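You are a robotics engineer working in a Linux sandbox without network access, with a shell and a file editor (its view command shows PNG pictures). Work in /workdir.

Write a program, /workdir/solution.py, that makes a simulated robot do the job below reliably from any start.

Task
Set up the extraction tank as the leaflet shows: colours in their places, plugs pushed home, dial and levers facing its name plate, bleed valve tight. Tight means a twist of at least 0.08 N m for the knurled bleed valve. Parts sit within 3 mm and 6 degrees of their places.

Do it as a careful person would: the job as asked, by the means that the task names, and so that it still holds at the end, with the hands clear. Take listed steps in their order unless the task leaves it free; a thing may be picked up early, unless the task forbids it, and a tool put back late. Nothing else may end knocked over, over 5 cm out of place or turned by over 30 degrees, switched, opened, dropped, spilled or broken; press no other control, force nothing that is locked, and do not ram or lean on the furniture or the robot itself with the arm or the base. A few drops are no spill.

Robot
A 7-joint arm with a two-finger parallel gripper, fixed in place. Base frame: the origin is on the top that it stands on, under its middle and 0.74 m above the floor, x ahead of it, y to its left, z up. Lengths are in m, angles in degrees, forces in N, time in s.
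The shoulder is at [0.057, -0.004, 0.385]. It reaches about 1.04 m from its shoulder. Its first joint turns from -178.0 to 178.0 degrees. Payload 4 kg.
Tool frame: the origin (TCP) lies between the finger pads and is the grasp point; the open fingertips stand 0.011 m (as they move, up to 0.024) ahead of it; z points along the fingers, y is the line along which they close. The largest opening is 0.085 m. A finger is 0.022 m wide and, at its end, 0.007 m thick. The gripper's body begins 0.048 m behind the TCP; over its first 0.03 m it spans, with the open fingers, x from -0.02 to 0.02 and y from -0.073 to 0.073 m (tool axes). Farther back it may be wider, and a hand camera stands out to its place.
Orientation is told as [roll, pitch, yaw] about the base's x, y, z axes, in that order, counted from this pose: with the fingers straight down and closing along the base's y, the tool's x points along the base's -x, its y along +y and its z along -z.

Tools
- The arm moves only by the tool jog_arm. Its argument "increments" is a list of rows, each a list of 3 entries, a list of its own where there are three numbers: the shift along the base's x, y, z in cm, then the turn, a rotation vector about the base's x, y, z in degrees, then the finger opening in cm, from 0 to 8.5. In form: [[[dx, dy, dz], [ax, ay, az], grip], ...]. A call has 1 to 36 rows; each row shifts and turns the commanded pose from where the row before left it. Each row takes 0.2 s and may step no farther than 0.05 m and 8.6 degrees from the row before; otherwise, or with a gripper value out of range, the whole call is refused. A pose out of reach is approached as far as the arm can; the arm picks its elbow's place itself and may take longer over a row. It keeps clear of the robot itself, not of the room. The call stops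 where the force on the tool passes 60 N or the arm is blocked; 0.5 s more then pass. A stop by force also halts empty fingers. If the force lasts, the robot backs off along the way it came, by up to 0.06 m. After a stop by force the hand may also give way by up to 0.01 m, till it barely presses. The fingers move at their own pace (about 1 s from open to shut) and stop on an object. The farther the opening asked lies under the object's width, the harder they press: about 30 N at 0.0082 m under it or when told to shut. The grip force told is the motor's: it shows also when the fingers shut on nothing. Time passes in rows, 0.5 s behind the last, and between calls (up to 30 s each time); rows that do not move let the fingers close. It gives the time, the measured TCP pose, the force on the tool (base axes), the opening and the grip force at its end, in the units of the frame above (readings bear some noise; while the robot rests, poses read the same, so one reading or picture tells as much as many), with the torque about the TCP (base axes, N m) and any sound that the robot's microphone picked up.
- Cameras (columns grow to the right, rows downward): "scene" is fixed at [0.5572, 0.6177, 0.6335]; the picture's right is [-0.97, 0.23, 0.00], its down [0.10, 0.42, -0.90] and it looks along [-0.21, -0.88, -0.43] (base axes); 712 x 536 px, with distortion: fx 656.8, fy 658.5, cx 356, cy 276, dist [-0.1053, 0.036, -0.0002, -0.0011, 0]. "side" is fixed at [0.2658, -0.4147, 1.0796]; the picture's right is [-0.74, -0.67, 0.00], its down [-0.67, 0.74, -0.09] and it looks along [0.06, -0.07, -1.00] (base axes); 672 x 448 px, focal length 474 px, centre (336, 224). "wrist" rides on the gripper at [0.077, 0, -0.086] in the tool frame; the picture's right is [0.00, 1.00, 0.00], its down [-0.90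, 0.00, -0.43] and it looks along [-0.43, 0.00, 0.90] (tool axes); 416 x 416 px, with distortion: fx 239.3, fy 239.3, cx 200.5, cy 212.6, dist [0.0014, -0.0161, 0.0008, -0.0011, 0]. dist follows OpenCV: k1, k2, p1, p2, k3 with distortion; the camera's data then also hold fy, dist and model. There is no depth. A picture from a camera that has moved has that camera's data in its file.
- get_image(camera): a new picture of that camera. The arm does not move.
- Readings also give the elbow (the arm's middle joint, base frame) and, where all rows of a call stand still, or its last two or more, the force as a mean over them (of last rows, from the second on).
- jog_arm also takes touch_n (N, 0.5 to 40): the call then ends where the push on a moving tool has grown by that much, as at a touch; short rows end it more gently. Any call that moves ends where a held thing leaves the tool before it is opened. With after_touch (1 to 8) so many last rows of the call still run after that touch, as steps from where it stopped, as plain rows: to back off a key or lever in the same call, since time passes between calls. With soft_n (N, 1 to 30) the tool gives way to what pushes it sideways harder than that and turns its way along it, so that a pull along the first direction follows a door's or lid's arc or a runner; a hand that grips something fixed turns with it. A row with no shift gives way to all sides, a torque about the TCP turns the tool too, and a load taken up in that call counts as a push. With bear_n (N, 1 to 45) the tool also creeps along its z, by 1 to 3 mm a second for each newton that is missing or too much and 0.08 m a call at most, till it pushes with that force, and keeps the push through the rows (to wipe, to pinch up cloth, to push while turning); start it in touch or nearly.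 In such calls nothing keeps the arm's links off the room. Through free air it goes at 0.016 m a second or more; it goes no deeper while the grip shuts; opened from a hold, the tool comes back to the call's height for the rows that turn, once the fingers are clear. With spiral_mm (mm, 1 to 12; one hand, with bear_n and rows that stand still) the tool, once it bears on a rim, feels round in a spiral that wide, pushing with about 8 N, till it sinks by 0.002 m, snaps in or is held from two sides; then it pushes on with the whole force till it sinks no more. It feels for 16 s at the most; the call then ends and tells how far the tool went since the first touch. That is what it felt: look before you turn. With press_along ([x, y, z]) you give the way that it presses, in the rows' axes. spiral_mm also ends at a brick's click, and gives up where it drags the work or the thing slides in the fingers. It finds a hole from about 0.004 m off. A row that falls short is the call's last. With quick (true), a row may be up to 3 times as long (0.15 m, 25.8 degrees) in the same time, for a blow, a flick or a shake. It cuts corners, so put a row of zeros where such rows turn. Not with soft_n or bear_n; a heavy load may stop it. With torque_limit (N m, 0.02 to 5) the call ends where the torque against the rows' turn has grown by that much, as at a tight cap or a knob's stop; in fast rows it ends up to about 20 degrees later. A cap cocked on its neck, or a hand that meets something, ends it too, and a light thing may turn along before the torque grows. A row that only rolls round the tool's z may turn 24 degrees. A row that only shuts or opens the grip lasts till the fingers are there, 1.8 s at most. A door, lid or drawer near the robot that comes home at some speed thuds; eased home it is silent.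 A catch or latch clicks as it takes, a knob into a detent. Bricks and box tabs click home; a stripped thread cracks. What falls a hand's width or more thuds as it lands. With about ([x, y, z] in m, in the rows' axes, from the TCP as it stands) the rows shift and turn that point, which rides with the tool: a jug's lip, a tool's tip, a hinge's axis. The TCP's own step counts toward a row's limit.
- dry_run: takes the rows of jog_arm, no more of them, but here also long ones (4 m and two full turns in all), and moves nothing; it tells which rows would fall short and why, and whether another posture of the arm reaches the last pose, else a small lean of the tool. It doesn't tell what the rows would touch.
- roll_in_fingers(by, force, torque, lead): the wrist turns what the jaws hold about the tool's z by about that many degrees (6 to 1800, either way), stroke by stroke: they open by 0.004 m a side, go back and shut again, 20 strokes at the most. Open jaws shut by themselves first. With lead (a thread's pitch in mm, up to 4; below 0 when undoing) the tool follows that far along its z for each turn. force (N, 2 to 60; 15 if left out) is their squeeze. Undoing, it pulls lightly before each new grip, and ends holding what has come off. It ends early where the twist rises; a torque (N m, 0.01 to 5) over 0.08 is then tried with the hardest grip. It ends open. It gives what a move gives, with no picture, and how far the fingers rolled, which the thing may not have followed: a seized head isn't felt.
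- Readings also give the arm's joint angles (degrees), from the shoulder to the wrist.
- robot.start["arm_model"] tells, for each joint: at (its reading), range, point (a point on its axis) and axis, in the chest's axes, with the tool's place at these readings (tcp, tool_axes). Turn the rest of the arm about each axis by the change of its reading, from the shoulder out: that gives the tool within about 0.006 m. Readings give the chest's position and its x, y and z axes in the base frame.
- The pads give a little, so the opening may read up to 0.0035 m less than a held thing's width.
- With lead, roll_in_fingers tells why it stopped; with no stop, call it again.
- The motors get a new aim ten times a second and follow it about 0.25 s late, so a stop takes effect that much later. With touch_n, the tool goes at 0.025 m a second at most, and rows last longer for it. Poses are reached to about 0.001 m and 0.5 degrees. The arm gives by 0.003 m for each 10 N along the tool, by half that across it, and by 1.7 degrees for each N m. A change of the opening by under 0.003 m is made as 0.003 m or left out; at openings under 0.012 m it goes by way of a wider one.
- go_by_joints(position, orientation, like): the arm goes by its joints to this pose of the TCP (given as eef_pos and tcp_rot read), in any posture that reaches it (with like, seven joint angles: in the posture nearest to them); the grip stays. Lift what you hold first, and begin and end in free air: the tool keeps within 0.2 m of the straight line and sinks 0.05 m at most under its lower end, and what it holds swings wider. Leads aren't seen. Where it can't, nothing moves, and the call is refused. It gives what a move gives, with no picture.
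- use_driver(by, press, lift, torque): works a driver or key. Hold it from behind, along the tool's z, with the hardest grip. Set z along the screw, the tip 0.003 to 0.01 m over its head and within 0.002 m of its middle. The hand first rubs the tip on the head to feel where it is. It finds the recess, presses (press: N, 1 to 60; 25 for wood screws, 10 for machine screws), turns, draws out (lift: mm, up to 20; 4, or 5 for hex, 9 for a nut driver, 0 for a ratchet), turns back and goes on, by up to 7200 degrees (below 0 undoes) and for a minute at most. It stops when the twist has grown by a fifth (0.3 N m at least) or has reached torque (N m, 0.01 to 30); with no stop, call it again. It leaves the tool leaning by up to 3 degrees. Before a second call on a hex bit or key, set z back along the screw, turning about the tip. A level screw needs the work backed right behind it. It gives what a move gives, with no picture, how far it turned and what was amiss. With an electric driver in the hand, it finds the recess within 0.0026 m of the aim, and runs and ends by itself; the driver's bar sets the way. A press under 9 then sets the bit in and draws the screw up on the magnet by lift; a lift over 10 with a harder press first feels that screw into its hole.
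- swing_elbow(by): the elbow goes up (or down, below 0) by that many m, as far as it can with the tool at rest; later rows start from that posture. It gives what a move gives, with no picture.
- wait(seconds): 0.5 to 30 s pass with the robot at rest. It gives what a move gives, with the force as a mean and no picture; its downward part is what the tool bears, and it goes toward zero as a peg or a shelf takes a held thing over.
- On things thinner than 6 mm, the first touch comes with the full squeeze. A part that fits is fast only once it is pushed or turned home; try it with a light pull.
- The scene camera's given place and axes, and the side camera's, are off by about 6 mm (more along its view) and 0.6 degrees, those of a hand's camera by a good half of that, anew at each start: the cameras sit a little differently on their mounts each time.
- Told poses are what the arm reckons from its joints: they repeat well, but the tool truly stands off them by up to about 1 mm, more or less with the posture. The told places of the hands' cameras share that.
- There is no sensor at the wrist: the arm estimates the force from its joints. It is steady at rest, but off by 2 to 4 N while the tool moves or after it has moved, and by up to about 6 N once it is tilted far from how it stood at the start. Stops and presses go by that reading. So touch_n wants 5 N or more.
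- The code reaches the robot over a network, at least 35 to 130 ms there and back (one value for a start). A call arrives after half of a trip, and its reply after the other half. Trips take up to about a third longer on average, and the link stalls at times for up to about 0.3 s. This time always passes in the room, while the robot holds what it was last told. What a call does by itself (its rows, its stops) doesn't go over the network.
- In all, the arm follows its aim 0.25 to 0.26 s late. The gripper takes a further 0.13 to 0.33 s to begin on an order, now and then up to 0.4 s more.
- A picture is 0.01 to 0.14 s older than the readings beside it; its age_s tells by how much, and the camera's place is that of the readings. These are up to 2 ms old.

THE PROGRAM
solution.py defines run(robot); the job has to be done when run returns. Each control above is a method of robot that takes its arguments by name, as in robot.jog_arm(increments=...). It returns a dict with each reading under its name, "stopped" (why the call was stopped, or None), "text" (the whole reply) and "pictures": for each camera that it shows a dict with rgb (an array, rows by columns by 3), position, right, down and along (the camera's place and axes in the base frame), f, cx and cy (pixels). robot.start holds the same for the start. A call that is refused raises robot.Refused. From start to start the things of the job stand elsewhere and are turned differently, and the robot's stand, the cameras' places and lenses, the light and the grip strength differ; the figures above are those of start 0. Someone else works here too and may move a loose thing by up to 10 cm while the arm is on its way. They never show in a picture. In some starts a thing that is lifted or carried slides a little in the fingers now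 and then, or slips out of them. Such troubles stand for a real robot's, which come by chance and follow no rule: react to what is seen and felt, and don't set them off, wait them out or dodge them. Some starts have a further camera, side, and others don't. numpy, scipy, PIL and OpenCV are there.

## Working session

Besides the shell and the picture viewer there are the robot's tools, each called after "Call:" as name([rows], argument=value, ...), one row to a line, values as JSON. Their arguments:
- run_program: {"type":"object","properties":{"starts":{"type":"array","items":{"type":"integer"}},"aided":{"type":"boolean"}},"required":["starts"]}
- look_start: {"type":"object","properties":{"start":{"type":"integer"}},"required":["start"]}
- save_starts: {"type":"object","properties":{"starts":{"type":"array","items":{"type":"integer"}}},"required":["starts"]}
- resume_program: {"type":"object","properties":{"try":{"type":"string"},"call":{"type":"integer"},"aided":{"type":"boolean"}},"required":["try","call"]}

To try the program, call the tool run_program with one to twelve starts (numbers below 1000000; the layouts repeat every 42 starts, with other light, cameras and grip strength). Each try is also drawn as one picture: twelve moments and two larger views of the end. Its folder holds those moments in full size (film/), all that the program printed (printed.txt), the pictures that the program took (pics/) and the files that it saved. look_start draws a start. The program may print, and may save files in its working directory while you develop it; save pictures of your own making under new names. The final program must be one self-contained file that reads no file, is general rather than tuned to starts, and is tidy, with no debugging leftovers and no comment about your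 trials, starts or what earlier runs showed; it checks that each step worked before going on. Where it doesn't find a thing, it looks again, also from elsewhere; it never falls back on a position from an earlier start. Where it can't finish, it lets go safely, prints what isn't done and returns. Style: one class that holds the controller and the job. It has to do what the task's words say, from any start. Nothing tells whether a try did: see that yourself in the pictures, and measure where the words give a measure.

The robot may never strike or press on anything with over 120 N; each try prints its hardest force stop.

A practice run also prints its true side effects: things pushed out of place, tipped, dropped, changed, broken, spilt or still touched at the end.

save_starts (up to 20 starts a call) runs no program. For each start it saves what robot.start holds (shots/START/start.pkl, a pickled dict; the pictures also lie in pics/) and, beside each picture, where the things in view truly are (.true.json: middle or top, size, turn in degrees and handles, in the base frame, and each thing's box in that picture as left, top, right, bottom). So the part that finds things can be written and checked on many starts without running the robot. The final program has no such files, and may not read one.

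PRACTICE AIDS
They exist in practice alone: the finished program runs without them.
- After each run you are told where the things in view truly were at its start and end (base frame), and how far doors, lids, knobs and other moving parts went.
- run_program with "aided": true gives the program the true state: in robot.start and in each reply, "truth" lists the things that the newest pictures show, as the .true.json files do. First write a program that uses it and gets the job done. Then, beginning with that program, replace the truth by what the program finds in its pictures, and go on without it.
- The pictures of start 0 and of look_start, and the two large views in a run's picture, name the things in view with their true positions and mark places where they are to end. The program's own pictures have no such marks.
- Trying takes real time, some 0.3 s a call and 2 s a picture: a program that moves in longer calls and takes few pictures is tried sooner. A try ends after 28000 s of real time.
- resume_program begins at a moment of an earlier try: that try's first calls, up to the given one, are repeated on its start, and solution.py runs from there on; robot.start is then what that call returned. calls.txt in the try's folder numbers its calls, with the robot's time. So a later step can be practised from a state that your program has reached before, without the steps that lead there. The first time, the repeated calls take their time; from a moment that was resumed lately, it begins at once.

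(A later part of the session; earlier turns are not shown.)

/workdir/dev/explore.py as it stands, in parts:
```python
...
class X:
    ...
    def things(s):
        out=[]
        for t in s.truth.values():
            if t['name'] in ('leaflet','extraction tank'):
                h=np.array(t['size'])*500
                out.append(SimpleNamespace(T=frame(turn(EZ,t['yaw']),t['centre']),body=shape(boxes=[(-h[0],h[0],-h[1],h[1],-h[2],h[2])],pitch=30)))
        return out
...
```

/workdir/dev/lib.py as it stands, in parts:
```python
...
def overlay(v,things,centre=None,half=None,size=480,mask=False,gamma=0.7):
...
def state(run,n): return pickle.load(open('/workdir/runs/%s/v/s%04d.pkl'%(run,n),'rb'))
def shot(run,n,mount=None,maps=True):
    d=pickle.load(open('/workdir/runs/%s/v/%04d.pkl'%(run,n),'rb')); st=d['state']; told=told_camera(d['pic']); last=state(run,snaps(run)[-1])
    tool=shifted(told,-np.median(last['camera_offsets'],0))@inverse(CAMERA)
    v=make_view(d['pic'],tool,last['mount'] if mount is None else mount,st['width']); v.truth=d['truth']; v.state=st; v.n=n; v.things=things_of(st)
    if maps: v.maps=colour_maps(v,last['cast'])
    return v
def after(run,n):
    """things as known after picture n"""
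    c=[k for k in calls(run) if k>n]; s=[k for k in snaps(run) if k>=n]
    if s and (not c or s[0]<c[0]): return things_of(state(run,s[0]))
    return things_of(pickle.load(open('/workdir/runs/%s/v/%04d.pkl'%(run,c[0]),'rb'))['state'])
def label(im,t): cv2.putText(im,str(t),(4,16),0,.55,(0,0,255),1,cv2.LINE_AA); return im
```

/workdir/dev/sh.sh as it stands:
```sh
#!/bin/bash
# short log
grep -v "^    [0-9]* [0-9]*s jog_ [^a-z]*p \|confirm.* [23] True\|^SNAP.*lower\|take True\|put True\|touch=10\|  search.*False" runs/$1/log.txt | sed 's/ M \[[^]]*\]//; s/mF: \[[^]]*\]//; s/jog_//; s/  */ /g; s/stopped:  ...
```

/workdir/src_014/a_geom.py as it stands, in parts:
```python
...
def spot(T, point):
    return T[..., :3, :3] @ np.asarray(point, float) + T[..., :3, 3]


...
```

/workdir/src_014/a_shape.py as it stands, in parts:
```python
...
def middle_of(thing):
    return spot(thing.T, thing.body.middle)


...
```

Call:
run_program(starts=[22,0], aided=true)

```text
start 22: the program ran to its end; ended at 1820 s after 809 calls; force stops 0; side effects: none; picture: runs/016_start22/film.png
truly, at the start (base frame, m): extraction tank middle [0.513, -0.203, 0.036], turned -143.0 degrees; white tube rack middle [0.842, -0.359, 0.021], turned 70.0 degrees; teal tank lid middle [0.687, -0.467, 0.021], turned -44.0 degrees; red collection tube middle [0.281, -0.128, 0.025], turned -7.0 degrees; yellow collection tube middle [0.225, -0.07, 0.025], turned -146.0 degrees; blue collection tube middle [0.382, -0.141, 0.031], turned 135.0 degrees; vacuum gauge middle [0.495, -0.014, 0.043], turned 135.0 degrees; knurled bleed valve middle [0.438, 0.043, 0.024], turned 135.0 degrees; white stopcock middle [0.363, 0.033, 0.008], turned 135.0 degrees; red sorbent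 cartridge middle [0.275, 0.032, 0.01], turned 108.0 degrees; white stopcock middle [0.338, -0.179, 0.006], turned -179.0 degrees; yellow sorbent cartridge middle [0.539, 0.044, 0.01], turned -125.0 degrees; white stopcock middle [0.416, 0.099, 0.008], turned 164.0 degrees; blue sorbent cartridge middle [0.34, -0.029, 0.03], turned -31.0 degrees; leaflet middle [0.286, -0.44, 0.133], turned 131.0 degrees; cartridge board middle [0.407, -0.046, 0.012], turned 135.0 degrees
truly, at the end (base frame, m): extraction tank middle [0.513, -0.203, 0.036], turned -143.0 degrees; white tube rack middle [0.513, -0.202, 0.025], turned 37.0 degrees; teal tank lid middle [0.513, -0.203, 0.08], turned -143.0 degrees; red collection tube middle [0.549, -0.173, 0.039], turned 6.0 degrees; yellow collection tube middle [0.513, -0.202, 0.039], turned -151.0 degrees; blue collection tube middle [0.476, -0.229, 0.039], turned 132.0 degrees; vacuum gauge middle [0.586, -0.189, 0.118], turned -143.0 degrees; knurled bleed valve middle [0.481, -0.269, 0.099], turned 41.0 degrees; white stopcock middle [0.51, -0.198, 0.104], turned -141.0 degrees; red sorbent cartridge middle [0.55, -0.175, 0.148], turned -102.0 degrees; white stopcock middle [0.546, -0.17, 0.104], turned -142.0 degrees; yellow sorbent cartridge middle [0.513, -0.203, 0.148], turned -4.0 degrees; white stopcock middle [0.473, -0.227, 0.104], turned -139.0 degrees; blue sorbent cartridge middle [0.476, -0.232, 0.148], turned -125.0 degrees; cartridge board middle [0.405, -0.063, 0.012], turned 136.0 degrees; lid board middle [0.736, -0.37, 0.003], turned 138.0 degrees

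start 0: the program ran to its end; ended at 865 s after 384 calls; force stops 0; side effects: none; picture: runs/016_start0/film.png
truly, at the start (base frame, m): extraction tank middle [0.31, -0.461, 0.036], turned -169.0 degrees; white tube rack middle [0.351, -0.745, 0.021], turned 112.0 degrees; teal tank lid middle [0.208, -0.817, 0.021], turned -70.0 degrees; red collection tube middle [0.17, -0.27, 0.031], turned 90.0 degrees; yellow collection tube middle [0.125, -0.293, 0.025], turned -65.0 degrees; blue collection tube middle [0.17, -0.32, 0.031], turned 90.0 degrees; vacuum gauge middle [0.34, -0.31, 0.043], turned 90.0 degrees; knurled bleed valve middle [0.34, -0.23, 0.024], turned 90.0 degrees; white stopcock middle [0.116, -0.335, 0.006], turned -50.0 degrees; red sorbent cartridge middle [0.201, -0.142, 0.01], turned -92.0 degrees; white stopcock middle [0.103, -0.241, 0.006], turned -164.0 degrees; yellow sorbent cartridge middle [0.367, -0.163, 0.01], turned 92.0 degrees; white stopcock middle [0.311, -0.165, 0.006], turned 72.0 degrees; blue sorbent cartridge middle [0.28, -0.157, 0.012], turned 9.0 degrees; cartridge board middle [0.255, -0.27, 0.012], turned 90.0 degrees
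truly, at the end (base frame, m): extraction tank middle [0.31, -0.461, 0.036], turned -169.0 degrees; white tube rack middle [0.309, -0.46, 0.025], turned -169.0 degrees; teal tank lid middle [0.31, -0.46, 0.08], turned -169.0 degrees; red collection tube middle [0.354, -0.451, 0.039], turned 86.0 degrees; yellow collection tube middle [0.31, -0.46, 0.039], turned -65.0 degrees; blue collection tube middle [0.265, -0.468, 0.039], turned 87.0 degrees; vacuum gauge middle [0.381, -0.48, 0.118], turned -170.0 degrees; knurled bleed valve middle [0.252, -0.504, 0.099], turned 88.0 degrees; white stopcock middle [0.355, -0.446, 0.104], turned -169.0 degrees; red sorbent cartridge middle [0.201, -0.142, 0.01], turned -92.0 degrees; white stopcock middle [0.103, -0.241, 0.006], turned -164.0 degrees; yellow sorbent cartridge middle [0.367, -0.163, 0.01], turned 92.0 degrees; white stopcock middle [0.313, -0.429, 0.087], turned 132.0 degrees; blue sorbent cartridge middle [0.279, -0.157, 0.012], turned 8.0 degrees; cartridge board middle [0.254, -0.27, 0.012], turned 90.0 degrees; lid board middle [0.284, -0.73, 0.003], turned 96.0 degrees
<run_path>.Stuck: the stopcock 2 isn't in its place
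```

```bash
cd /workdir && dev/sh.sh 016_start22 135 | grep -v "^ search\|^SNAP\|^ goal" | head -230
```

```text
 mount [-0. -1.2 -1.5] [-0.21, -0.08, -0.12] 6 err [-0.6 0.7 -0.1] tilt 0/0 yaw 134.9/135.0
 confirm 25 tank 1 True 1.11 err [-0.9 1.2 0. ] tilt 0/0 yaw -143.0/-143.0
 choose none
 touch_up rack [-0.5 0.3] sup 0.76 err [-0.4 0.5 0.2] tilt 0/0 yaw -110.1/70.0
 35 106s [-57.3 21. 0.2] touch=20 p [ 828.7 -302.6 53. ] F [ 0.8 -1.1 0. ] w0.0 g23 
 shove True
 HUNT rack
 choose none
 touch_up rack [0.2 0.3] sup 0.55 err [ 0.2 -0.3 0.5] tilt 0/0 yaw -88.4/92.0
 53 153s [-61. -1.9 -0. ] touch=20 p [ 783.6 -308.4 54.9] F [ 1.4 -2.3 0.3] w0.0 g24 
 shove True
 HUNT rack
 choose rack -> ground cost 9.1 w32.0 pick20 place20 cam+ tip [-5.6 -0. 10.4]
 load 74 0.78 slid [ 0.5 -0. 0.1] [ 0.1 -0.1 -0.1] err [0. 0.1 0.1] tilt 1/0 yaw -69.6/110.0
 load 79 0.77 slid [ 0.1 0. -0.1] [ 0. 0. -0.] err [ 0.1 -0.1 -0. ] tilt 0/0 yaw -89.8/90.0
 81 207s [ 0. 0. -18.] touch=8 p [ 520.2 -385.5 33.1] F [-0.9 -0.1 3.2] w31.9 g25 
 choose rack -> tank cost 10.6 w32.0 pick1 place0 cam- tip [-4. 0. 23.5]
 load 98 0.68 slid [-0.5 0. 0.2] [ 0.1 -0.3 -0.2] err [-0.4 0.3 0.2] tilt 0/0 yaw -89.8/90.0
 touch_up tank [-0.5 0.6] sup 0.62 err [-1.4 1.8 0. ] tilt 0/0 yaw -143.2/-143.0
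 load 104 0.63 slid [-0.1 -0.1 0.1] [ 0.1 -0.1 -0. ] err [ 0.2 0.1 -0.3] tilt 0/0 yaw -143.1/37.0
 106 258s [ 0. 0. -80.] touch=8 p [ 515.2 -199. 58.1] F [ 1.5 -2.2 2. ] w31.9 g26 
 touch_up tank [ 0.4 -0.7] sup 0.55 err [-0.1 1. 0. ] tilt 0/0 yaw -143.2/-143.0
 touch_up tank [ 0. -0.1] sup 0.55 err [-0. 1. 0.] tilt 0/0 yaw -143.2/-143.0
 sits_at rack True 0.93 err [-0.4 0.5 0.2] tilt 0/0 yaw -143.1/37.0 yaw off 0.0
 touch_up board [0.2 0.1] sup 0.51 err [-0.4 0.7 -0.1] tilt 0/0 yaw 134.9/135.0
 choose red tube -> rack cost 6.5 w18.0 pick15 place15 cam- tip [-0.3 0.4 32.6]
 load 129 0.46 slid [ 0.1 -0. 0.2] [-0. -0. 0.] err [ 0.2 0.7 -0.5] tilt 1/1 yaw -6.2/-7.0
 touch_up rack [-0.6 0.9] sup 0.67 err [-1. 1.3 0. ] tilt 0/0 yaw -143.1/37.0
 load 135 0.57 slid [-0. 0. 0.1] [ 0. -0. -0.] err [-0.7 0.8 0.3] tilt 0/0 yaw 6.6/6.0
 touch_up rack [ 0.1 -0. ] sup 0.50 err [-0.9 1.3 0. ] tilt 0/0 yaw -143.1/37.0
 137 310s [ 0. 0. -44.] touch=8 p [ 551.8 -177.9 70.5] F [-2.1 -1.3 5.3] w17.5 g21 
 touch_up tank [ 0.4 -0.5] sup 0.45 err [-0.2 1.3 0. ] tilt 0/0 yaw -143.2/-143.0
 touch_up rack [0.1 0. ] sup 0.51 err [-0.5 0.8 0. ] tilt 0/0 yaw -143.1/37.0
 sits_at red tube True 0.81 err [ 0.2 0.6 -0. ] tilt 0/0 yaw 6.9/6.0 yaw off 150.0
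 choose yellow tube -> rack cost 11.1 w18.0 pick15 place15 cam- tip [-0.4 0.3 32.6]
 load 164 0.53 slid [ 0. -0. 0.2] [ 0. 0. -0.] err [-0.2 1.4 0.1] tilt 1/0 yaw -18.9/-145.0
 touch_up rack [0.2 0.6] sup 0.62 err [-0.3 1.4 0. ] tilt 0/0 yaw -143.1/37.0
 load 171 0.57 slid [-0.1 0. 0.1] [ 0. 0. -0.] err [-0.3 0.4 0.2] tilt 0/1 yaw -23.5/-150.0
 touch_up rack [-0. -0.4] sup 0.48 err [-0.3 1. 0. ] tilt 0/0 yaw -143.1/37.0
 173 372s [ 0. 0. -44.] touch=8 p [ 515.1 -205.9 71.3] F [-1.7 -0.7 5.2] w17.9 g25 
 touch_up tank [ 0.3 -0.4] sup 0.38 err [0.3 1.1 0. ] tilt 0/0 yaw -143.1/-143.0
 touch_up rack [-0.1 -0. ] sup 0.56 err [-0.1 0.6 0. ] tilt 0/0 yaw -143.1/37.0
 sits_at yellow tube True 0.91 err [0. 0.5 0. ] tilt 0/0 yaw -23.1/-151.0 yaw off 120.0
 touch_up board [-0.2 -0.2] sup 0.57 err [-0.5 0.5 -0.1] tilt 0/0 yaw 134.9/135.0
 choose blue tube -> rack cost 4.1 w18.0 pick1 place0 cam+ tip [-0. -0. 31.5]
 load 195 0.51 slid [-0.2 0.1 -0.1] [0. 0. 0.] err [-0.9 -0.2 -0.4] tilt 1/0 yaw 9.2/135.0
 touch_up rack [-0.2 -0.1] sup 0.67 err [-0.3 0.5 0. ] tilt 0/0 yaw -143.2/37.0
 load 201 0.47 slid [-0.1 0.1 -0. ] [-0. 0. 0.] err [-0.5 -0. -0.1] tilt 0/1 yaw 6.6/133.0
 touch_up rack [ 0.3 -0.1] sup 0.67 err [0. 0.4 0. ] tilt 0/0 yaw -143.2/37.0
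 203 427s [ 0. 0. -44.] touch=8 p [ 475.3 -229.3 70.2] F [-1.2 -1. 5.2] w17.9 g21 
 touch_up tank [ 0.3 -0.2] sup 0.40 err [0.6 0.7 0. ] tilt 0/0 yaw -143.1/-143.0
 touch_up rack [-0.1 0.5] sup 0.45 err [0.2 0.7 0. ] tilt 0/0 yaw -143.1/37.0
 sits_at blue tube True 0.66 err [-0.4 0.1 0.1] tilt 0/0 yaw 6.9/132.0 yaw off 150.0
 choose lid -> tank cost 6.5 w26.0 pick10 place10 cam+ tip [ 0.2 0. 22. ]
 load 226 0.74 slid [ 0.7 -0. 0.6] [-0.6 0.3 -0.2] err [-0.2 0.4 -0.4] tilt 0/0 yaw -43.7/-44.0
 touch_up tank [-0.3 0.5] sup 0.73 err [0.2 1.7 0. ] tilt 0/0 yaw -143.0/-143.0
 load 231 0.67 slid [ 0. 0. -0.2] [-0. -0.1 0. ] err [ 0. -0.2 -0.6] tilt 0/0 yaw -143.2/-143.0
 233 475s [ 0. 0. -26.] touch=8 p [ 516. -199.1 111.3] F [-0.6 -1.4 2.9] w25.8 g26 
 touch_up tank [ 0.5 -1.2] sup 0.75 err [0.8 0.5 0. ] tilt 0/0 yaw -143.0/-143.0
 sits_at lid True 1.11 err [-0. 0.1 -0. ] tilt 0/0 yaw -142.9/-143.0 yaw off 0.1
 touch_up board [-0.4 -0.3] sup 0.49 err [-0.9 0.2 -0.1] tilt 0/0 yaw 134.9/135.0
 choose gauge -> lid cost 3.6 w19.8 pick3 place0 cam- tip [ 0. -0. 44.]
 load 255 0.59 slid [-0. -0. 0.] [-0. 0. -0.] err [-0.1 0.5 0.6] tilt 3/1 yaw 134.5/135.0
 touch_up lid [-0. 0.6] sup 0.60 err [-0. 0.7 0. ] tilt 0/0 yaw -143.1/-143.0
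 load 261 0.57 slid [-0.1 -0. -0.1] [-0. 0.1 -0. ] err [-0. -0.2 1. ] tilt 0/1 yaw -143.3/-143.0
 touch_up lid [-0.3 0.1] sup 0.59 err [-0.3 0.8 0. ] tilt 0/0 yaw -143.1/-143.0
 263 549s [ 0. 0. -28.5] touch=8 p [ 585.3 -188.9 155.3] F [-1.5 -0.7 5.8] w20.1 g24 
 264 552s [ 0. 0. -14.] touch=32 p [ 585.9 -188.9 152.6] F [-8.2 1.3 24.9] w20.1 g24 heard: snap
 touch_up lid [ 0.4 -0.3] sup 0.69 err [0.1 0.5 0. ] tilt 0/0 yaw -143.1/-143.0
 sits_at gauge True 0.90 err [-0.5 0.8 0. ] tilt 0/0 yaw -142.8/-143.0 yaw off 0.3
 touch_up board [-0.3 -0.6] sup 0.48 err [-0.2 -0.4 -0.1] tilt 0/0 yaw 134.7/135.0
 choose valve -> lid cost 7.9 w25.4 pick3 place0 cam- tip [ 0. -0. 15.5]
 load 286 0.64 slid [-2. 0.1 2.3] [-0.4 -2.3 -0.1] err [ 2.9 1.3 -2.6] tilt 5/0 yaw 135.8/135.0
 touch_up lid [ 0.3 -0. ] sup 0.68 err [0.4 0.5 0. ] tilt 0/0 yaw -143.1/-143.0
 load 292 0.66 slid [-0. 0. 0.] [-0. -0. 0.] err [ 2.6 2. -1.9] tilt 0/5 yaw 127.0/126.0
 touch_up lid [ 0.1 -0. ] sup 0.56 err [0.5 0.5 0. ] tilt 0/0 yaw -143.0/-143.0
 294 628s [ 0. 0. -28.] touch=8 p [ 479.7 -268.2 135. ] F [-0.9 -0.2 1.6] w26.2 g24 stop 13: TOUCH
 295 690s roll by=1800 force=15 torqu=0.12 lead=1 p [ 479.8 -268.4 133.7] F [-1.3 -2. 1.2] w39.5 g0 fingers rolled: 810.0 strokes: 6
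 ROLL {'stopped': None, 'clock': 690.3, 'eef_pos': [0.4798, -0.2684, 0.1337], 'tcp_rot': [-1.7, -0.4, -53.4], 'wrist_force': [-1.3, -2.
 296 731s roll by=1800 force=15 torqu=0.12 lead=1 p [ 479.7 -268.3 132.7] F [-1.1 -1.8 2.2] w38.4 g0 fingers rolled: 322.0 strokes: 4 
 ROLL {'stopped': 'the twist at the wrist rose to the torque asked for', 'clock': 730.6, 'eef_pos': [0.4797, -0.2683, 0.1327], 'tcp_rot
 touch_up tank [0. 0.4] sup 0.59 err [0.3 1.2 0. ] tilt 0/0 yaw -143.0/-143.0
 touch_up lid [-0.5 -0.4] sup 0.62 err [1. 0.5 0. ] tilt 0/0 yaw -143.1/-143.0
 sits_at valve True 0.97 err [0.9 0.2 0.5] tilt 0/0 yaw -143.1/40.0 yaw off -0.0
 touch_up board [0.7 0.5] sup 0.54 err [ 0.5 0. -0.1] tilt 0/0 yaw 134.8/135.0
 choose stopcock 1 flat -> ground cost 30.9 w26.0 pick15 place15 cam- tip [-3.6 -6.9 9.6]
 load 320 0.51 slid [-0.3 -0.1 -0.2] [-0. 0.2 -0. ] err [-0.3 -0.6 0.6] tilt 90/90 yaw -178.6/-179.0
 load 325 0.52 slid [-0. -0. 0.1] [-0. -0. 0.] err [0.2 0.3 1.2] tilt 90/90 yaw 19.8/20.0
 327 792s [ 0. 0. -18.] touch=8 p [ 339.4 -238.6 26.1] F [-2.4 -0.7 8.3] w25.8 g24 
 choose stopcock 1 flat -> board cost 26.5 w26.0 pick45 place45 cam+ tip [ 0.6 -5.8 16.3]
 load 347 0.50 slid [ 0.3 -0. 0.2] [-0. -0.2 -0. ] err [0.3 0.9 0.7] tilt 90/90 yaw 22.2/22.0
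 load 353 0.64 slid [ 1.6 -0.3 1.3] [ 3.3 7.7 -4.3] err [-1.7 -0.5 0.3] tilt 8/1 yaw 20.0/19.0
 touch_up board [-0.4 0.3] sup 0.60 err [ 0.1 0.4 -0.1] tilt 0/0 yaw 134.8/135.0
 355 839s [ 0. 0. -25.] touch=8 p [439.5 -99.2 55.3] F [-1.8 -0.5 1.8] w26.2 g25 stop 13: TOUCH
 356 845s [0 0 0] bear_=10 spira=3 p [ 436.8 -102.4 46.9] F [-1.6 -0.1 2.8] w26.2 g25 went: [-0.0028, -0.0033, -0.0083] stop 4: SANK
 touch_up board [ 0.8 -1.1] sup 0.56 err [-0.1 1.2 -0.1] tilt 0/0 yaw 134.8/135.0
 choose stopcock 1 -> lid cost 6.4 w14.9 pick0 place0 cam- tip [ 0. -0. 14.5]
 load 375 0.39 slid [-0.1 0. -0.1] [ 0. -0.1 -0. ] err [0. 0.2 0.6] tilt 1/0 yaw 13.0/13.0
 touch_up lid [-1.1 0.2] sup 0.59 err [-0.1 0.6 0. ] tilt 0/0 yaw -143.2/-143.0
 load 381 0.56 slid [-0. 0. 0.] [ 0. -0.1 -0. ] err [-0.2 0.3 0.7] tilt 0/1 yaw -143.1/-143.0
 touch_up lid [-0.1 -0.2] sup 0.53 err [-0.2 0.4 0. ] tilt 0/0 yaw -143.1/-143.0
 383 900s [ 0. 0. -27.] touch=8 p [ 548.8 -174.1 131.6] F [-0.3 -0.8 1.6] w14.4 g21 stop 13: TOUCH
 384 911s [0 0 0] bear_=26 spira=3 p [ 543.5 -173.4 130.7] F [-1.5 -1.3 4. ] w14.4 g21 went: [-0.0052, 0.0005, -0.0007] stop 4: SANK
 load 387 0.27 slid [-0.2 -0. -0.1] [-0. 0.1 0. ] err [-1.1 1. 1.2] tilt 3/10 yaw -143.0/-142.0
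 put False
 choose stopcock 1 -> lid cost 0.9 w14.9 pick3 place0 cam- tip [ 0. -0.1 14.8]
 touch_up lid [ 0. -0.1] sup 0.60 err [-0.3 1.4 0. ] tilt 0/0 yaw -143.1/-143.0
 load 398 0.56 slid [0.2 0.1 1.3] [-0.1 5.9 -1. ] err [-1.1 0.8 -0.5] tilt 6/8 yaw -142.3/-142.0
 touch_up lid [-0.1 -0.4] sup 0.53 err [-0.4 1. 0. ] tilt 0/0 yaw -143.0/-143.0
 400 930s [ 0. 0. -27.] touch=8 p [ 549.6 -175.6 131.4] F [-0.1 -1.2 1.3] w14.4 g21 stop 14: TOUCH
 401 947s [0 0 0] bear_=26 spira=3 p [ 550.5 -174.5 129.5] F [-6.5 -2.3 11.6] w14.4 g22 went: [0.0009, 0.0012, -0.0013]
 402 950s [ 0. 0. -14.] touch=32 p [ 552.1 -175.5 121.9] F [-9.2 -1.8 21.4] w14.4 g21 heard: snap
 touch_up lid [0.9 0.5] sup 0.61 err [-0.5 0.5 0. ] tilt 0/0 yaw -143.1/-143.0
 sits_at stopcock 1 True 0.94 err [ 0.5 -0.3 0.7] tilt 1/1 yaw -143.5/-143.0 yaw off -0.4
 touch_up board [-0.1 -0.6] sup 0.50 err [-0.2 0.6 -0.1] tilt 0/0 yaw 134.7/135.0
 choose stopcock 2 -> ground cost 37.2 w35.0 pick15 place15 cam- tip [-1.1 1.9 17.5]
 take False
 touch_up board [ 0.2 -0.8] sup 0.53 err [ 0. -0.2 -0.1] tilt 0/0 yaw 134.8/135.0
 choose stopcock 2 -> ground cost 38.6 w35.0 pick45 place45 cam- tip [-0.9 -4.9 17.4]
 load 439 0.57 slid [0.2 0.2 0. ] [ 0. -0. -0.] err [0.2 0. 1.3] tilt 91/89 yaw 146.0/120.0
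 load 444 0.64 slid [0. 0. 0.] [ 0.1 -0. -0. ] err [-0.2 0.9 1. ] tilt 90/89 yaw -47.0/-69.0
 446 1049s [ 0. 0. -18.] touch=8 p [371.6 188.2 24.4] F [-1.9 -0.9 7.2] w35.3 g24 
 choose stopcock 2 flat -> lid cost 28.9 w26.0 pick45 place44 cam+ tip [ 0.6 -5.7 22. ]
 load 463 0.62 slid [-1.6 -0.2 1.7] [ 2.3 -3.4 -2.4] err [-1.7 -1.1 1.2] tilt 92/90 yaw 124.4/133.0
 touch_up lid [-0.1 -0.3] sup 0.67 err [-0.6 0.3 0. ] tilt 0/0 yaw -143.0/-143.0
 load 469 0.51 slid [ 0.1 -0.1 0. ] [-0.1 0.1 0. ] err [ 0.4 -0. -1.3] tilt 0/2 yaw -143.1/-142.0
 touch_up lid [ 0.3 -0.4] sup 0.68 err [-0.3 -0.2 0. ] tilt 0/0 yaw -143.0/-143.0
 471 1098s [ 0. 0. -27.] touch=8 p [ 496.7 -212.6 132.5] F [-0.6 -2. 4.9] w25.8 g25 stop 14: TOUCH
 472 1103s [0 0 0] bear_=26 spira=3 p [ 496.1 -213.3 119.3] F [-2.7 -3.1 4.8] w25.8 g24 went: [-0.0006, -0.0005, -0.0128] heard: snap s
 touch_up lid [-0.1 0.2] sup 0.67 err [0.6 0. 0. ] tilt 0/0 yaw -143.2/-143.0
 sits_at stopcock 2 True 0.99 err [ 0.1 -0.2 0.6] tilt 0/1 yaw -143.5/-143.0 yaw off -0.3
 touch_up board [-0.7 -0. ] sup 0.52 err [-0.7 -0.2 -0.1] tilt 0/0 yaw 134.7/135.0
 choose stopcock 3 -> ground cost 32.3 w26.4 pick1 place2 cam- tip [-2. -5.8 21.4]
 load 495 0.45 slid [0.1 0.1 0.1] [-0. 0. 0.] err [0. 0.5 1.2] tilt 89/90 yaw 118.9/159.0
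 load 499 0.46 slid [0. 0. 0.1] [-0. 0. 0.] err [-0.5 0.5 1. ] tilt 90/91 yaw -114.8/-70.0
 501 1155s [ 0. 0. -18.] touch=8 p [364.1 198.1 31.2] F [ 0.8 -2. 3. ] w25.8 g29 stop 9: TOUCH
 choose stopcock 3 flat -> board cost 25.2 w26.0 pick45 place43 cam+ tip [ 0.7 -5.6 18.6]
 load 520 0.53 slid [-0.1 0. -0. ] [ 0.1 0.1 -0. ] err [-1.1 0.4 1.3] tilt 92/90 yaw 58.1/65.0
 load 524 0.58 slid [ 1.5 -0.3 0.4] [ 2.2 6. -2. ] err [-0.7 -0.6 0.2] tilt 6/2 yaw 37.6/38.0
 touch_up board [0.8 1. ] sup 0.63 err [ 0.1 0.8 -0.1] tilt 0/0 yaw 134.7/135.0
 526 1201s [ 0. 0. -25.] touch=8 p [438.9 -22. 50.9] F [-0.3 -2.2 0.1] w25.8 g24 
 touch_up board [0.5 0.9] sup 0.54 err [-0.4 0.8 -0.1] tilt 0/0 yaw 134.7/135.0
 choose stopcock 3 -> lid cost 6.9 w14.9 pick0 place0 cam+ tip [-0. -0. 14.5]
 load 545 0.41 slid [-0.1 -0. -0.1] [-0. -0.1 0. ] err [-0.2 -0.1 1.2] tilt 0/0 yaw 34.3/34.0
 touch_up lid [0.1 0.9] sup 0.62 err [0.6 0.9 0. ] tilt 0/0 yaw -143.1/-143.0
 load 551 0.53 slid [-0. 0. 0.] [ 0. -0.1 0. ] err [0.2 0.1 1.2] tilt 0/0 yaw -143.0/-143.0
 touch_up lid [ 0.2 -0.1] sup 0.57 err [0.8 0.8 0. ] tilt 0/0 yaw -143.2/-143.0
 553 1251s [ 0. 0. -27.] touch=8 p [ 476.4 -229.4 132. ] F [-0.9 -1.2 -0.1] w14.8 g26 stop 13: TOUCH
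 554 1268s [0 0 0] bear_=26 spira=3 p [ 475.9 -229. 129.7] F [-4.1 -2. 11.4] w14.8 g26 went: [-0.0001, 0.0002, -0.0019]
 555 1272s [ 0. 0. -14.] touch=32 p [ 477.4 -230.4 124.8] F [-7.2 -1.6 27.7] w14.8 g26 heard: snap
 touch_up lid [ 0.6 -0.6] sup 0.67 err [0.4 0.2 0. ] tilt 0/0 yaw -143.0/-143.0
 sits_at stopcock 3 True 0.94 err [ 0.2 0. -0.5] tilt 0/0 yaw -143.3/-143.0 yaw off -0.3
 choose red cartridge -> ground cost 10.2 w18.6 pick15 place13 cam- tip [-2.7 -6.3 34.1]
 load 578 0.54 slid [ 0.2 0. -0. ] [-0. -0.1 -0. ] err [0.2 0.3 1.6] tilt 88/88 yaw -69.6/107.0
 load 581 0.55 slid [0.2 0. 0.2] [-0. 0.1 -0. ] err [-0.1 0.7 1.1] tilt 90/90 yaw -130.2/50.0
 583 1325s [ 0. 0. -18.] touch=8 p [365.3 195.5 28.7] F [-1.7 -2. 6.8] w17.9 g22 
 choose red cartridge -> lid cost 14.4 w18.6 pick45 place43 cam+ tip [-0.5 -1.3 27. ]
 load 601 0.43 slid [-0. 0. -0.2] [ 0. -0. 0.] err [ 0.4 -0.6 0.3] tilt 87/88 yaw -129.0/48.0
 touch_up lid [ 0. -0.3] sup 0.48 err [ 0.5 -0.2 0. ] tilt 0/0 yaw -143.0/-143.0
 load 608 0.54 slid [-0.9 0.1 0.7] [ 0. -1.7 0. ] err [ 0.2 -0.5 -0.6] tilt 2/1 yaw 156.9/-102.0
 touch_up lid [-0.1 0. ] sup 0.61 err [ 0.4 -0.1 0. ] tilt 0/0 yaw -142.9/-143.0
 610 1385s [ 0. 0. -27.] touch=8 p [ 539.3 -185.5 161.9] F [-1.4 -2.3 3.3] w17.9 g21 stop 14: TOUCH
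 611 1388s [ 0. 0. -14.] touch=32 p [ 539.4 -185.5 156.8] F [-4. -2.7 18.5] w17.9 g21 heard: snap
 touch_up lid [-0.4 0.2] sup 0.66 err [-0.1 0. 0. ] tilt 0/0 yaw -142.9/-143.0
 sits_at red cartridge True 0.90 err [-0.1 -0.4 0.1] tilt 0/0 yaw 157.1/-102.0 yaw off -60.0
 touch_up board [-1.2 -0.8] sup 0.55 err [-1.6 0. -0.1] tilt 0/0 yaw 134.8/135.0
 choose yellow cartridge -> lid cost 12.7 w18.6 pick45 place43 cam+ tip [ 0.5 -1.3 27. ]
 load 635 0.43 slid [ 0.1 -0.1 0.1] [-0. -0.2 -0. ] err [-0.2 0.8 1. ] tilt 88/88 yaw 51.4/-125.0
 touch_up lid [-0.1 -0.1] sup 0.58 err [-0.2 -0.1 0. ] tilt 0/0 yaw -142.8/-143.0
 load 641 0.67 slid [0.4 0.1 0.2] [ 0.1 -0.3 0.1] err [ 0.7 0.1 -0.1] tilt 0/1 yaw 97.1/-4.0
 touch_up lid [ 0.1 -0.4] sup 0.71 err [-0.1 -0.4 0. ] tilt 0/0 yaw -142.9/-143.0
 643 1455s [ 0. 0. -27.] touch=8 p [ 499.7 -209.9 161.8] F [-0.5 -1.3 2.7] w17.9 g21 stop 14: TOUCH
 644 1461s [0 0 0] bear_=26 spira=3 p [ 499.1 -211.2 156.3] F [-1.6 -1.4 3.9] w17.9 g21 went: [-0.0008, -0.0011, -0.0051] heard: snap s
 touch_up lid [0. 0.2] sup 0.65 err [-0.1 0.7 0. ] tilt 0/0 yaw -143.0/-143.0
 sits_at yellow cartridge True 0.91 err [-0.3 -0.1 0.7] tilt 1/1 yaw 98.1/-4.0 yaw off -118.9
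 touch_up board [ 1.1 -0.1] sup 0.65 err [-0.6 -0. -0.1] tilt 0/0 yaw 134.8/135.0
 choose blue cartridge -> lid cost 19.9 w18.6 pick45 place43 cam+ tip [-0.1 -1.4 47. ]
 load 669 0.57 slid [ 0.4 -0. 3.6] [-0. 0.4 -0. ] err [-1.6 -2. -1.1] tilt 87/88 yaw 147.8/-31.0
 touch_up lid [-0.3 -0.6] sup 0.68 err [-0.3 0.1 0. ] tilt 0/0 yaw -143.0/-143.0
 load 675 0.63 slid [2.5 0.2 2.1] [ 0.4 7.4 -0. ] err [ 2.4 4.8 -1.4] tilt 8/1 yaw 157.4/8.0
 touch_up lid [0.1 0.1] sup 0.67 err [-0.2 0.3 0. ] tilt 0/0 yaw -143.0/-143.0
 677 1530s [ 0. 0. -27.] touch=8 p [ 467.5 -246.7 181.7] F [-1.5 -1.9 1.9] w17.9 g24 
 678 1534s [ 0. 0. -14.] touch=32 p [ 469.4 -246.5 179.5] F [-3.7 -1.4 23.9] w17.9 g24 
 load 681 0.67 slid [0.4 0.1 0.3] [ 0. -0.3 0. ] err [ 3.4 5.5 -3. ] tilt 0/11 yaw 157.1/7.0
 put False
 choose blue cartridge -> lid cost 7.5 w18.6 pick35 place35 cam+ tip [ 0.5 3.9 50. ]
 touch_up lid [-0.5 0.2] sup 0.67 err [-0.2 0.5 0. ] tilt 0/0 yaw -143.0/-143.0
 load 692 0.68 slid [0. 0. 0.] [ 0. -0. 0.] err [ 3.4 5.3 -3.1] tilt 0/11 yaw 156.9/7.0
 touch_up lid [-0.1 -0.1] sup 0.68 err [-0.3 0.4 0. ] tilt 0/0 yaw -143.0/-143.0
 694 1555s [ 0. 0. -27.] touch=8 p [ 467.6 -246.8 181.1] F [-0.8 -0.7 3.2] w17.9 g24 
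 695 1558s [ 0. 0. -14.] touch=32 p [ 468. -247.6 179.2] F [-3.6 -1.1 26.3] w17.9 g24 
 load 698 0.67 slid [0.1 0. 0.1] [ 0. -0.1 0. ] err [ 3.6 6. -3.2] tilt 0/12 yaw 157.0/7.0
 put False
 choose blue cartridge -> lid cost 7.5 w18.6 pick35 place36 cam+ tip [ 0.5 4.1 50. ]
 touch_up lid [-0.5 -0.2] sup 0.65 err [-0.3 0.3 0. ] tilt 0/0 yaw -143.0/-143.0
 load 709 0.68 slid [ 0. -0. 0.] [-0. -0. -0.] err [ 3.5 6.2 -2.6] tilt 0/12 yaw 157.0/7.0
 touch_up lid [ 0.2 -0. ] sup 0.68 err [-0.1 0.2 0. ] tilt 0/0 yaw -143.0/-143.0
 711 1578s [ 0. 0. -27.] touch=8 p [ 467.4 -247. 181.1] F [-0.8 -2.1 2.1] w17.9 g24 
 712 1581s [ 0. 0. -14.] touch=32 p [ 468.1 -248.5 179. ] F [-5.4 -2.1 25.2] w18.2 g25 
 load 715 0.67 slid [0.1 0. 0.1] [ 0. -0.1 0. ] err [ 3.4 6. -3.3] tilt 0/12 yaw 157.1/7.0
 put False
 choose blue cartridge -> board cost 8.3 w18.6 pick36 place36 cam+ tip [ 0.5 4.3 50. ]
 load 724 0.65 slid [ 0. -0. 0.] [-0. -0. -0.] err [ 1.2 7.3 -3.2] tilt 0/12 yaw 174.7/25.0
 touch_up board [0.1 0.6] sup 0.54 err [-0.5 0.6 -0.1] tilt 0/0 yaw 134.9/135.0
 726 1600s [ 0. 0. -32.] touch=8 p [ 379.5 -159.9 90.1] F [-1.1 -1.5 2.2] w17.9 g24 stop 13: TOUCH
 727 1617s [0 0 0] bear_=10 spira=3 p [ 379.7 -159.3 81.4] F [-4.6 -0.5 9.9] w17.9 g24 went: [0.0, 0.0007, -0.0087]
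 confirm 737 blue cartridge 2 False 0.16 err [-97.1 3. 37.1] tilt 0/88 yaw 175.1/-52.0
 HUNT blue cartridge
 touch_up board [0. 0.] sup 0.09 err [ 2.5 16.6 -0.1] tilt 0/0 yaw 134.9/136.0
 touch_up board [-0.7 -0.1] sup 0.61 err [ 0.1 1.2 -0. ] tilt 0/0 yaw 135.6/136.0
 touch_up tank [0.1 0.3] sup 0.39 err [ 0.3 -0. 0. ] tilt 0/0 yaw -142.9/-143.0
 choose blue cartridge -> ground cost 36.1 w71.0 pick15 place15 cam- tip [-1.2 -1.6 35.5]
 load 761 0.60 slid [ 0.1 0.2 -0.2] [-0.3 0. 0. ] err [ 0. -0.1 0.6] tilt 88/86 yaw 131.6/-55.0
 load 767 0.61 slid [-0.2 0. 0. ] [0. 0. 0.1] err [-0.3 0.5 1.3] tilt 90/89 yaw -9.7/169.0
 769 1735s [ 0. 0. -18.] touch=8 p [ 604. -280.7 24.5] F [-1.3 0.1 4. ] w70.7 g29 
 choose blue cartridge -> lid cost 14.2 w18.6 pick45 place44 cam- tip [-0.6 -1.2 27.1]
 load 789 0.35 slid [-0.3 -0. -0.2] [ 0. 0.1 -0. ] err [-0.1 -0.4 0.8] tilt 88/88 yaw -8.3/169.0
 touch_up lid [ 0.5 -0.2] sup 0.68 err [1. 0.4 0. ] tilt 0/0 yaw -142.8/-143.0
 load 795 0.35 slid [-0. -0.1 -0. ] [-0. 0. 0.] err [ 1. -0.6 1.5] tilt 0/0 yaw 141.9/-126.0
 touch_up lid [ 0.3 -0.3] sup 0.61 err [1.4 0. 0. ] tilt 0/0 yaw -142.8/-143.0
 797 1797s [ 0. 0. -27.] touch=8 p [ 462.9 -238. 163.1] F [-1. -2.5 2. ] w18.2 g25 stop 13: TOUCH
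 798 1804s [0 0 0] bear_=26 spira=3 p [ 461.5 -239.4 156.4] F [-2.4 -2.1 2.9] w18.2 g25 went: [-0.0018, -0.0014, -0.0058] heard: snap s
 touch_up lid [-0.4 0.9] sup 0.70 err [1. 0.9 0. ] tilt 0/0 yaw -142.8/-143.0
 sits_at blue cartridge True 1.00 err [0.6 0.5 0. ] tilt 2/1 yaw 140.1/-125.0 yaw off -77.1
```

View /workdir/runs/016_start22/film.png

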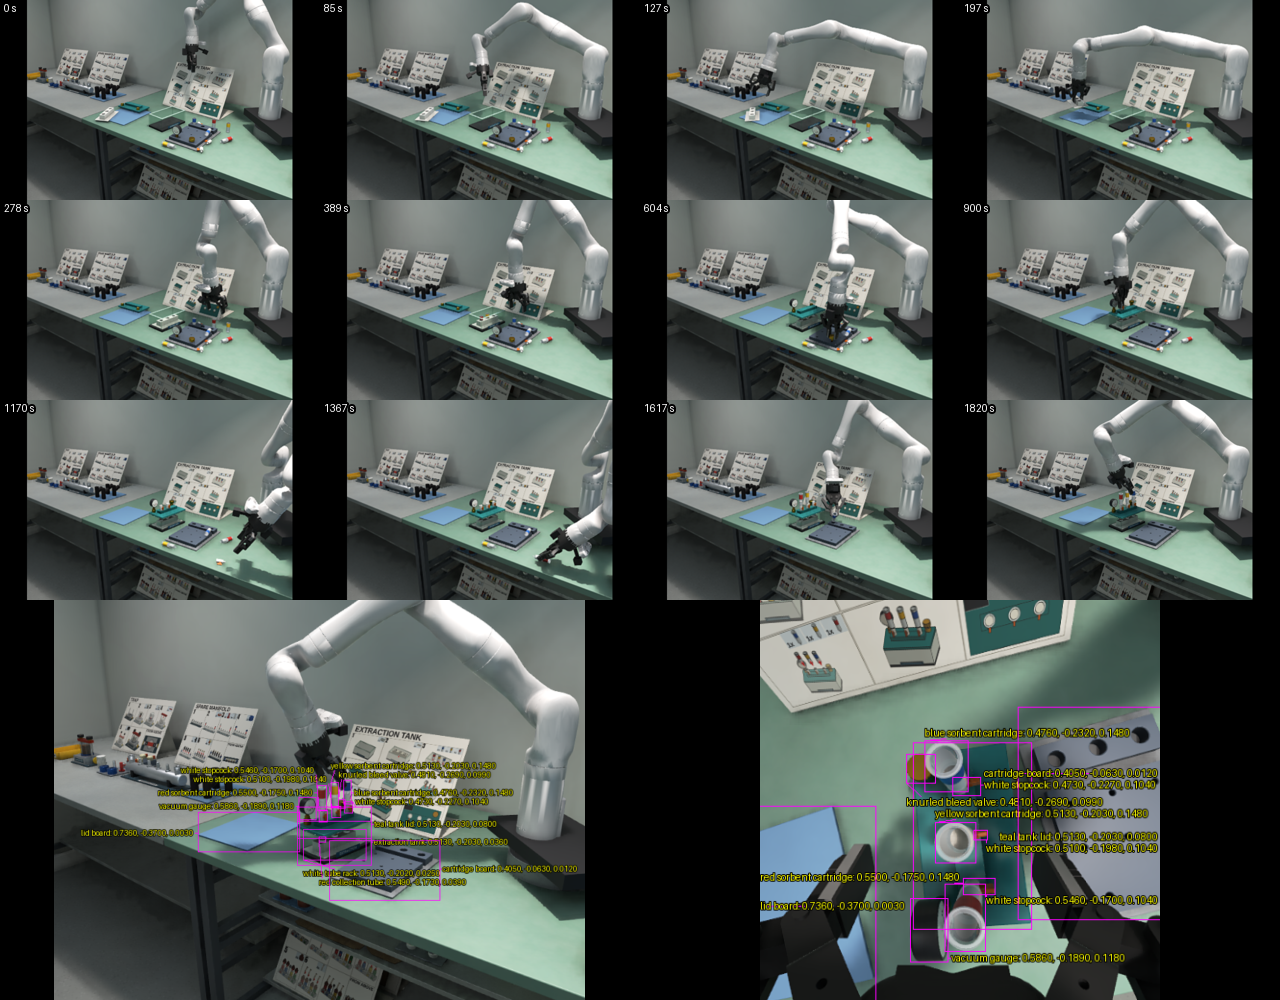

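```bash
cd /workdir && cat > dev/t22.py <<'E'
exec(open('/workdir/dev/lib2.py').read())
run=sys.argv[1]; ims=[]
for n in map(int,sys.argv[2:]):
    v=shot(run,n,maps=False); name=v.state['held']; t=v.things[name]; t.T=v.tool@t.in_hand
    a=after(run,n)[name]; a.T=v.tool@a.in_hand
    c=spot(v.tool,[0,0,0.015])*0.5+0.5*middle_of(t)
    ims.append(np.vstack([label(overlay(v,x,c,75,300),'%d %s'%(n,name)) for x in ([],[t],[a])]))
cv2.imwrite('viz/a.png',np.hstack(ims))
E
OMP_NUM_THREADS=1 python dev/t22.py 016_start22 286 353 524 669 675
```

```text
(no output)
```

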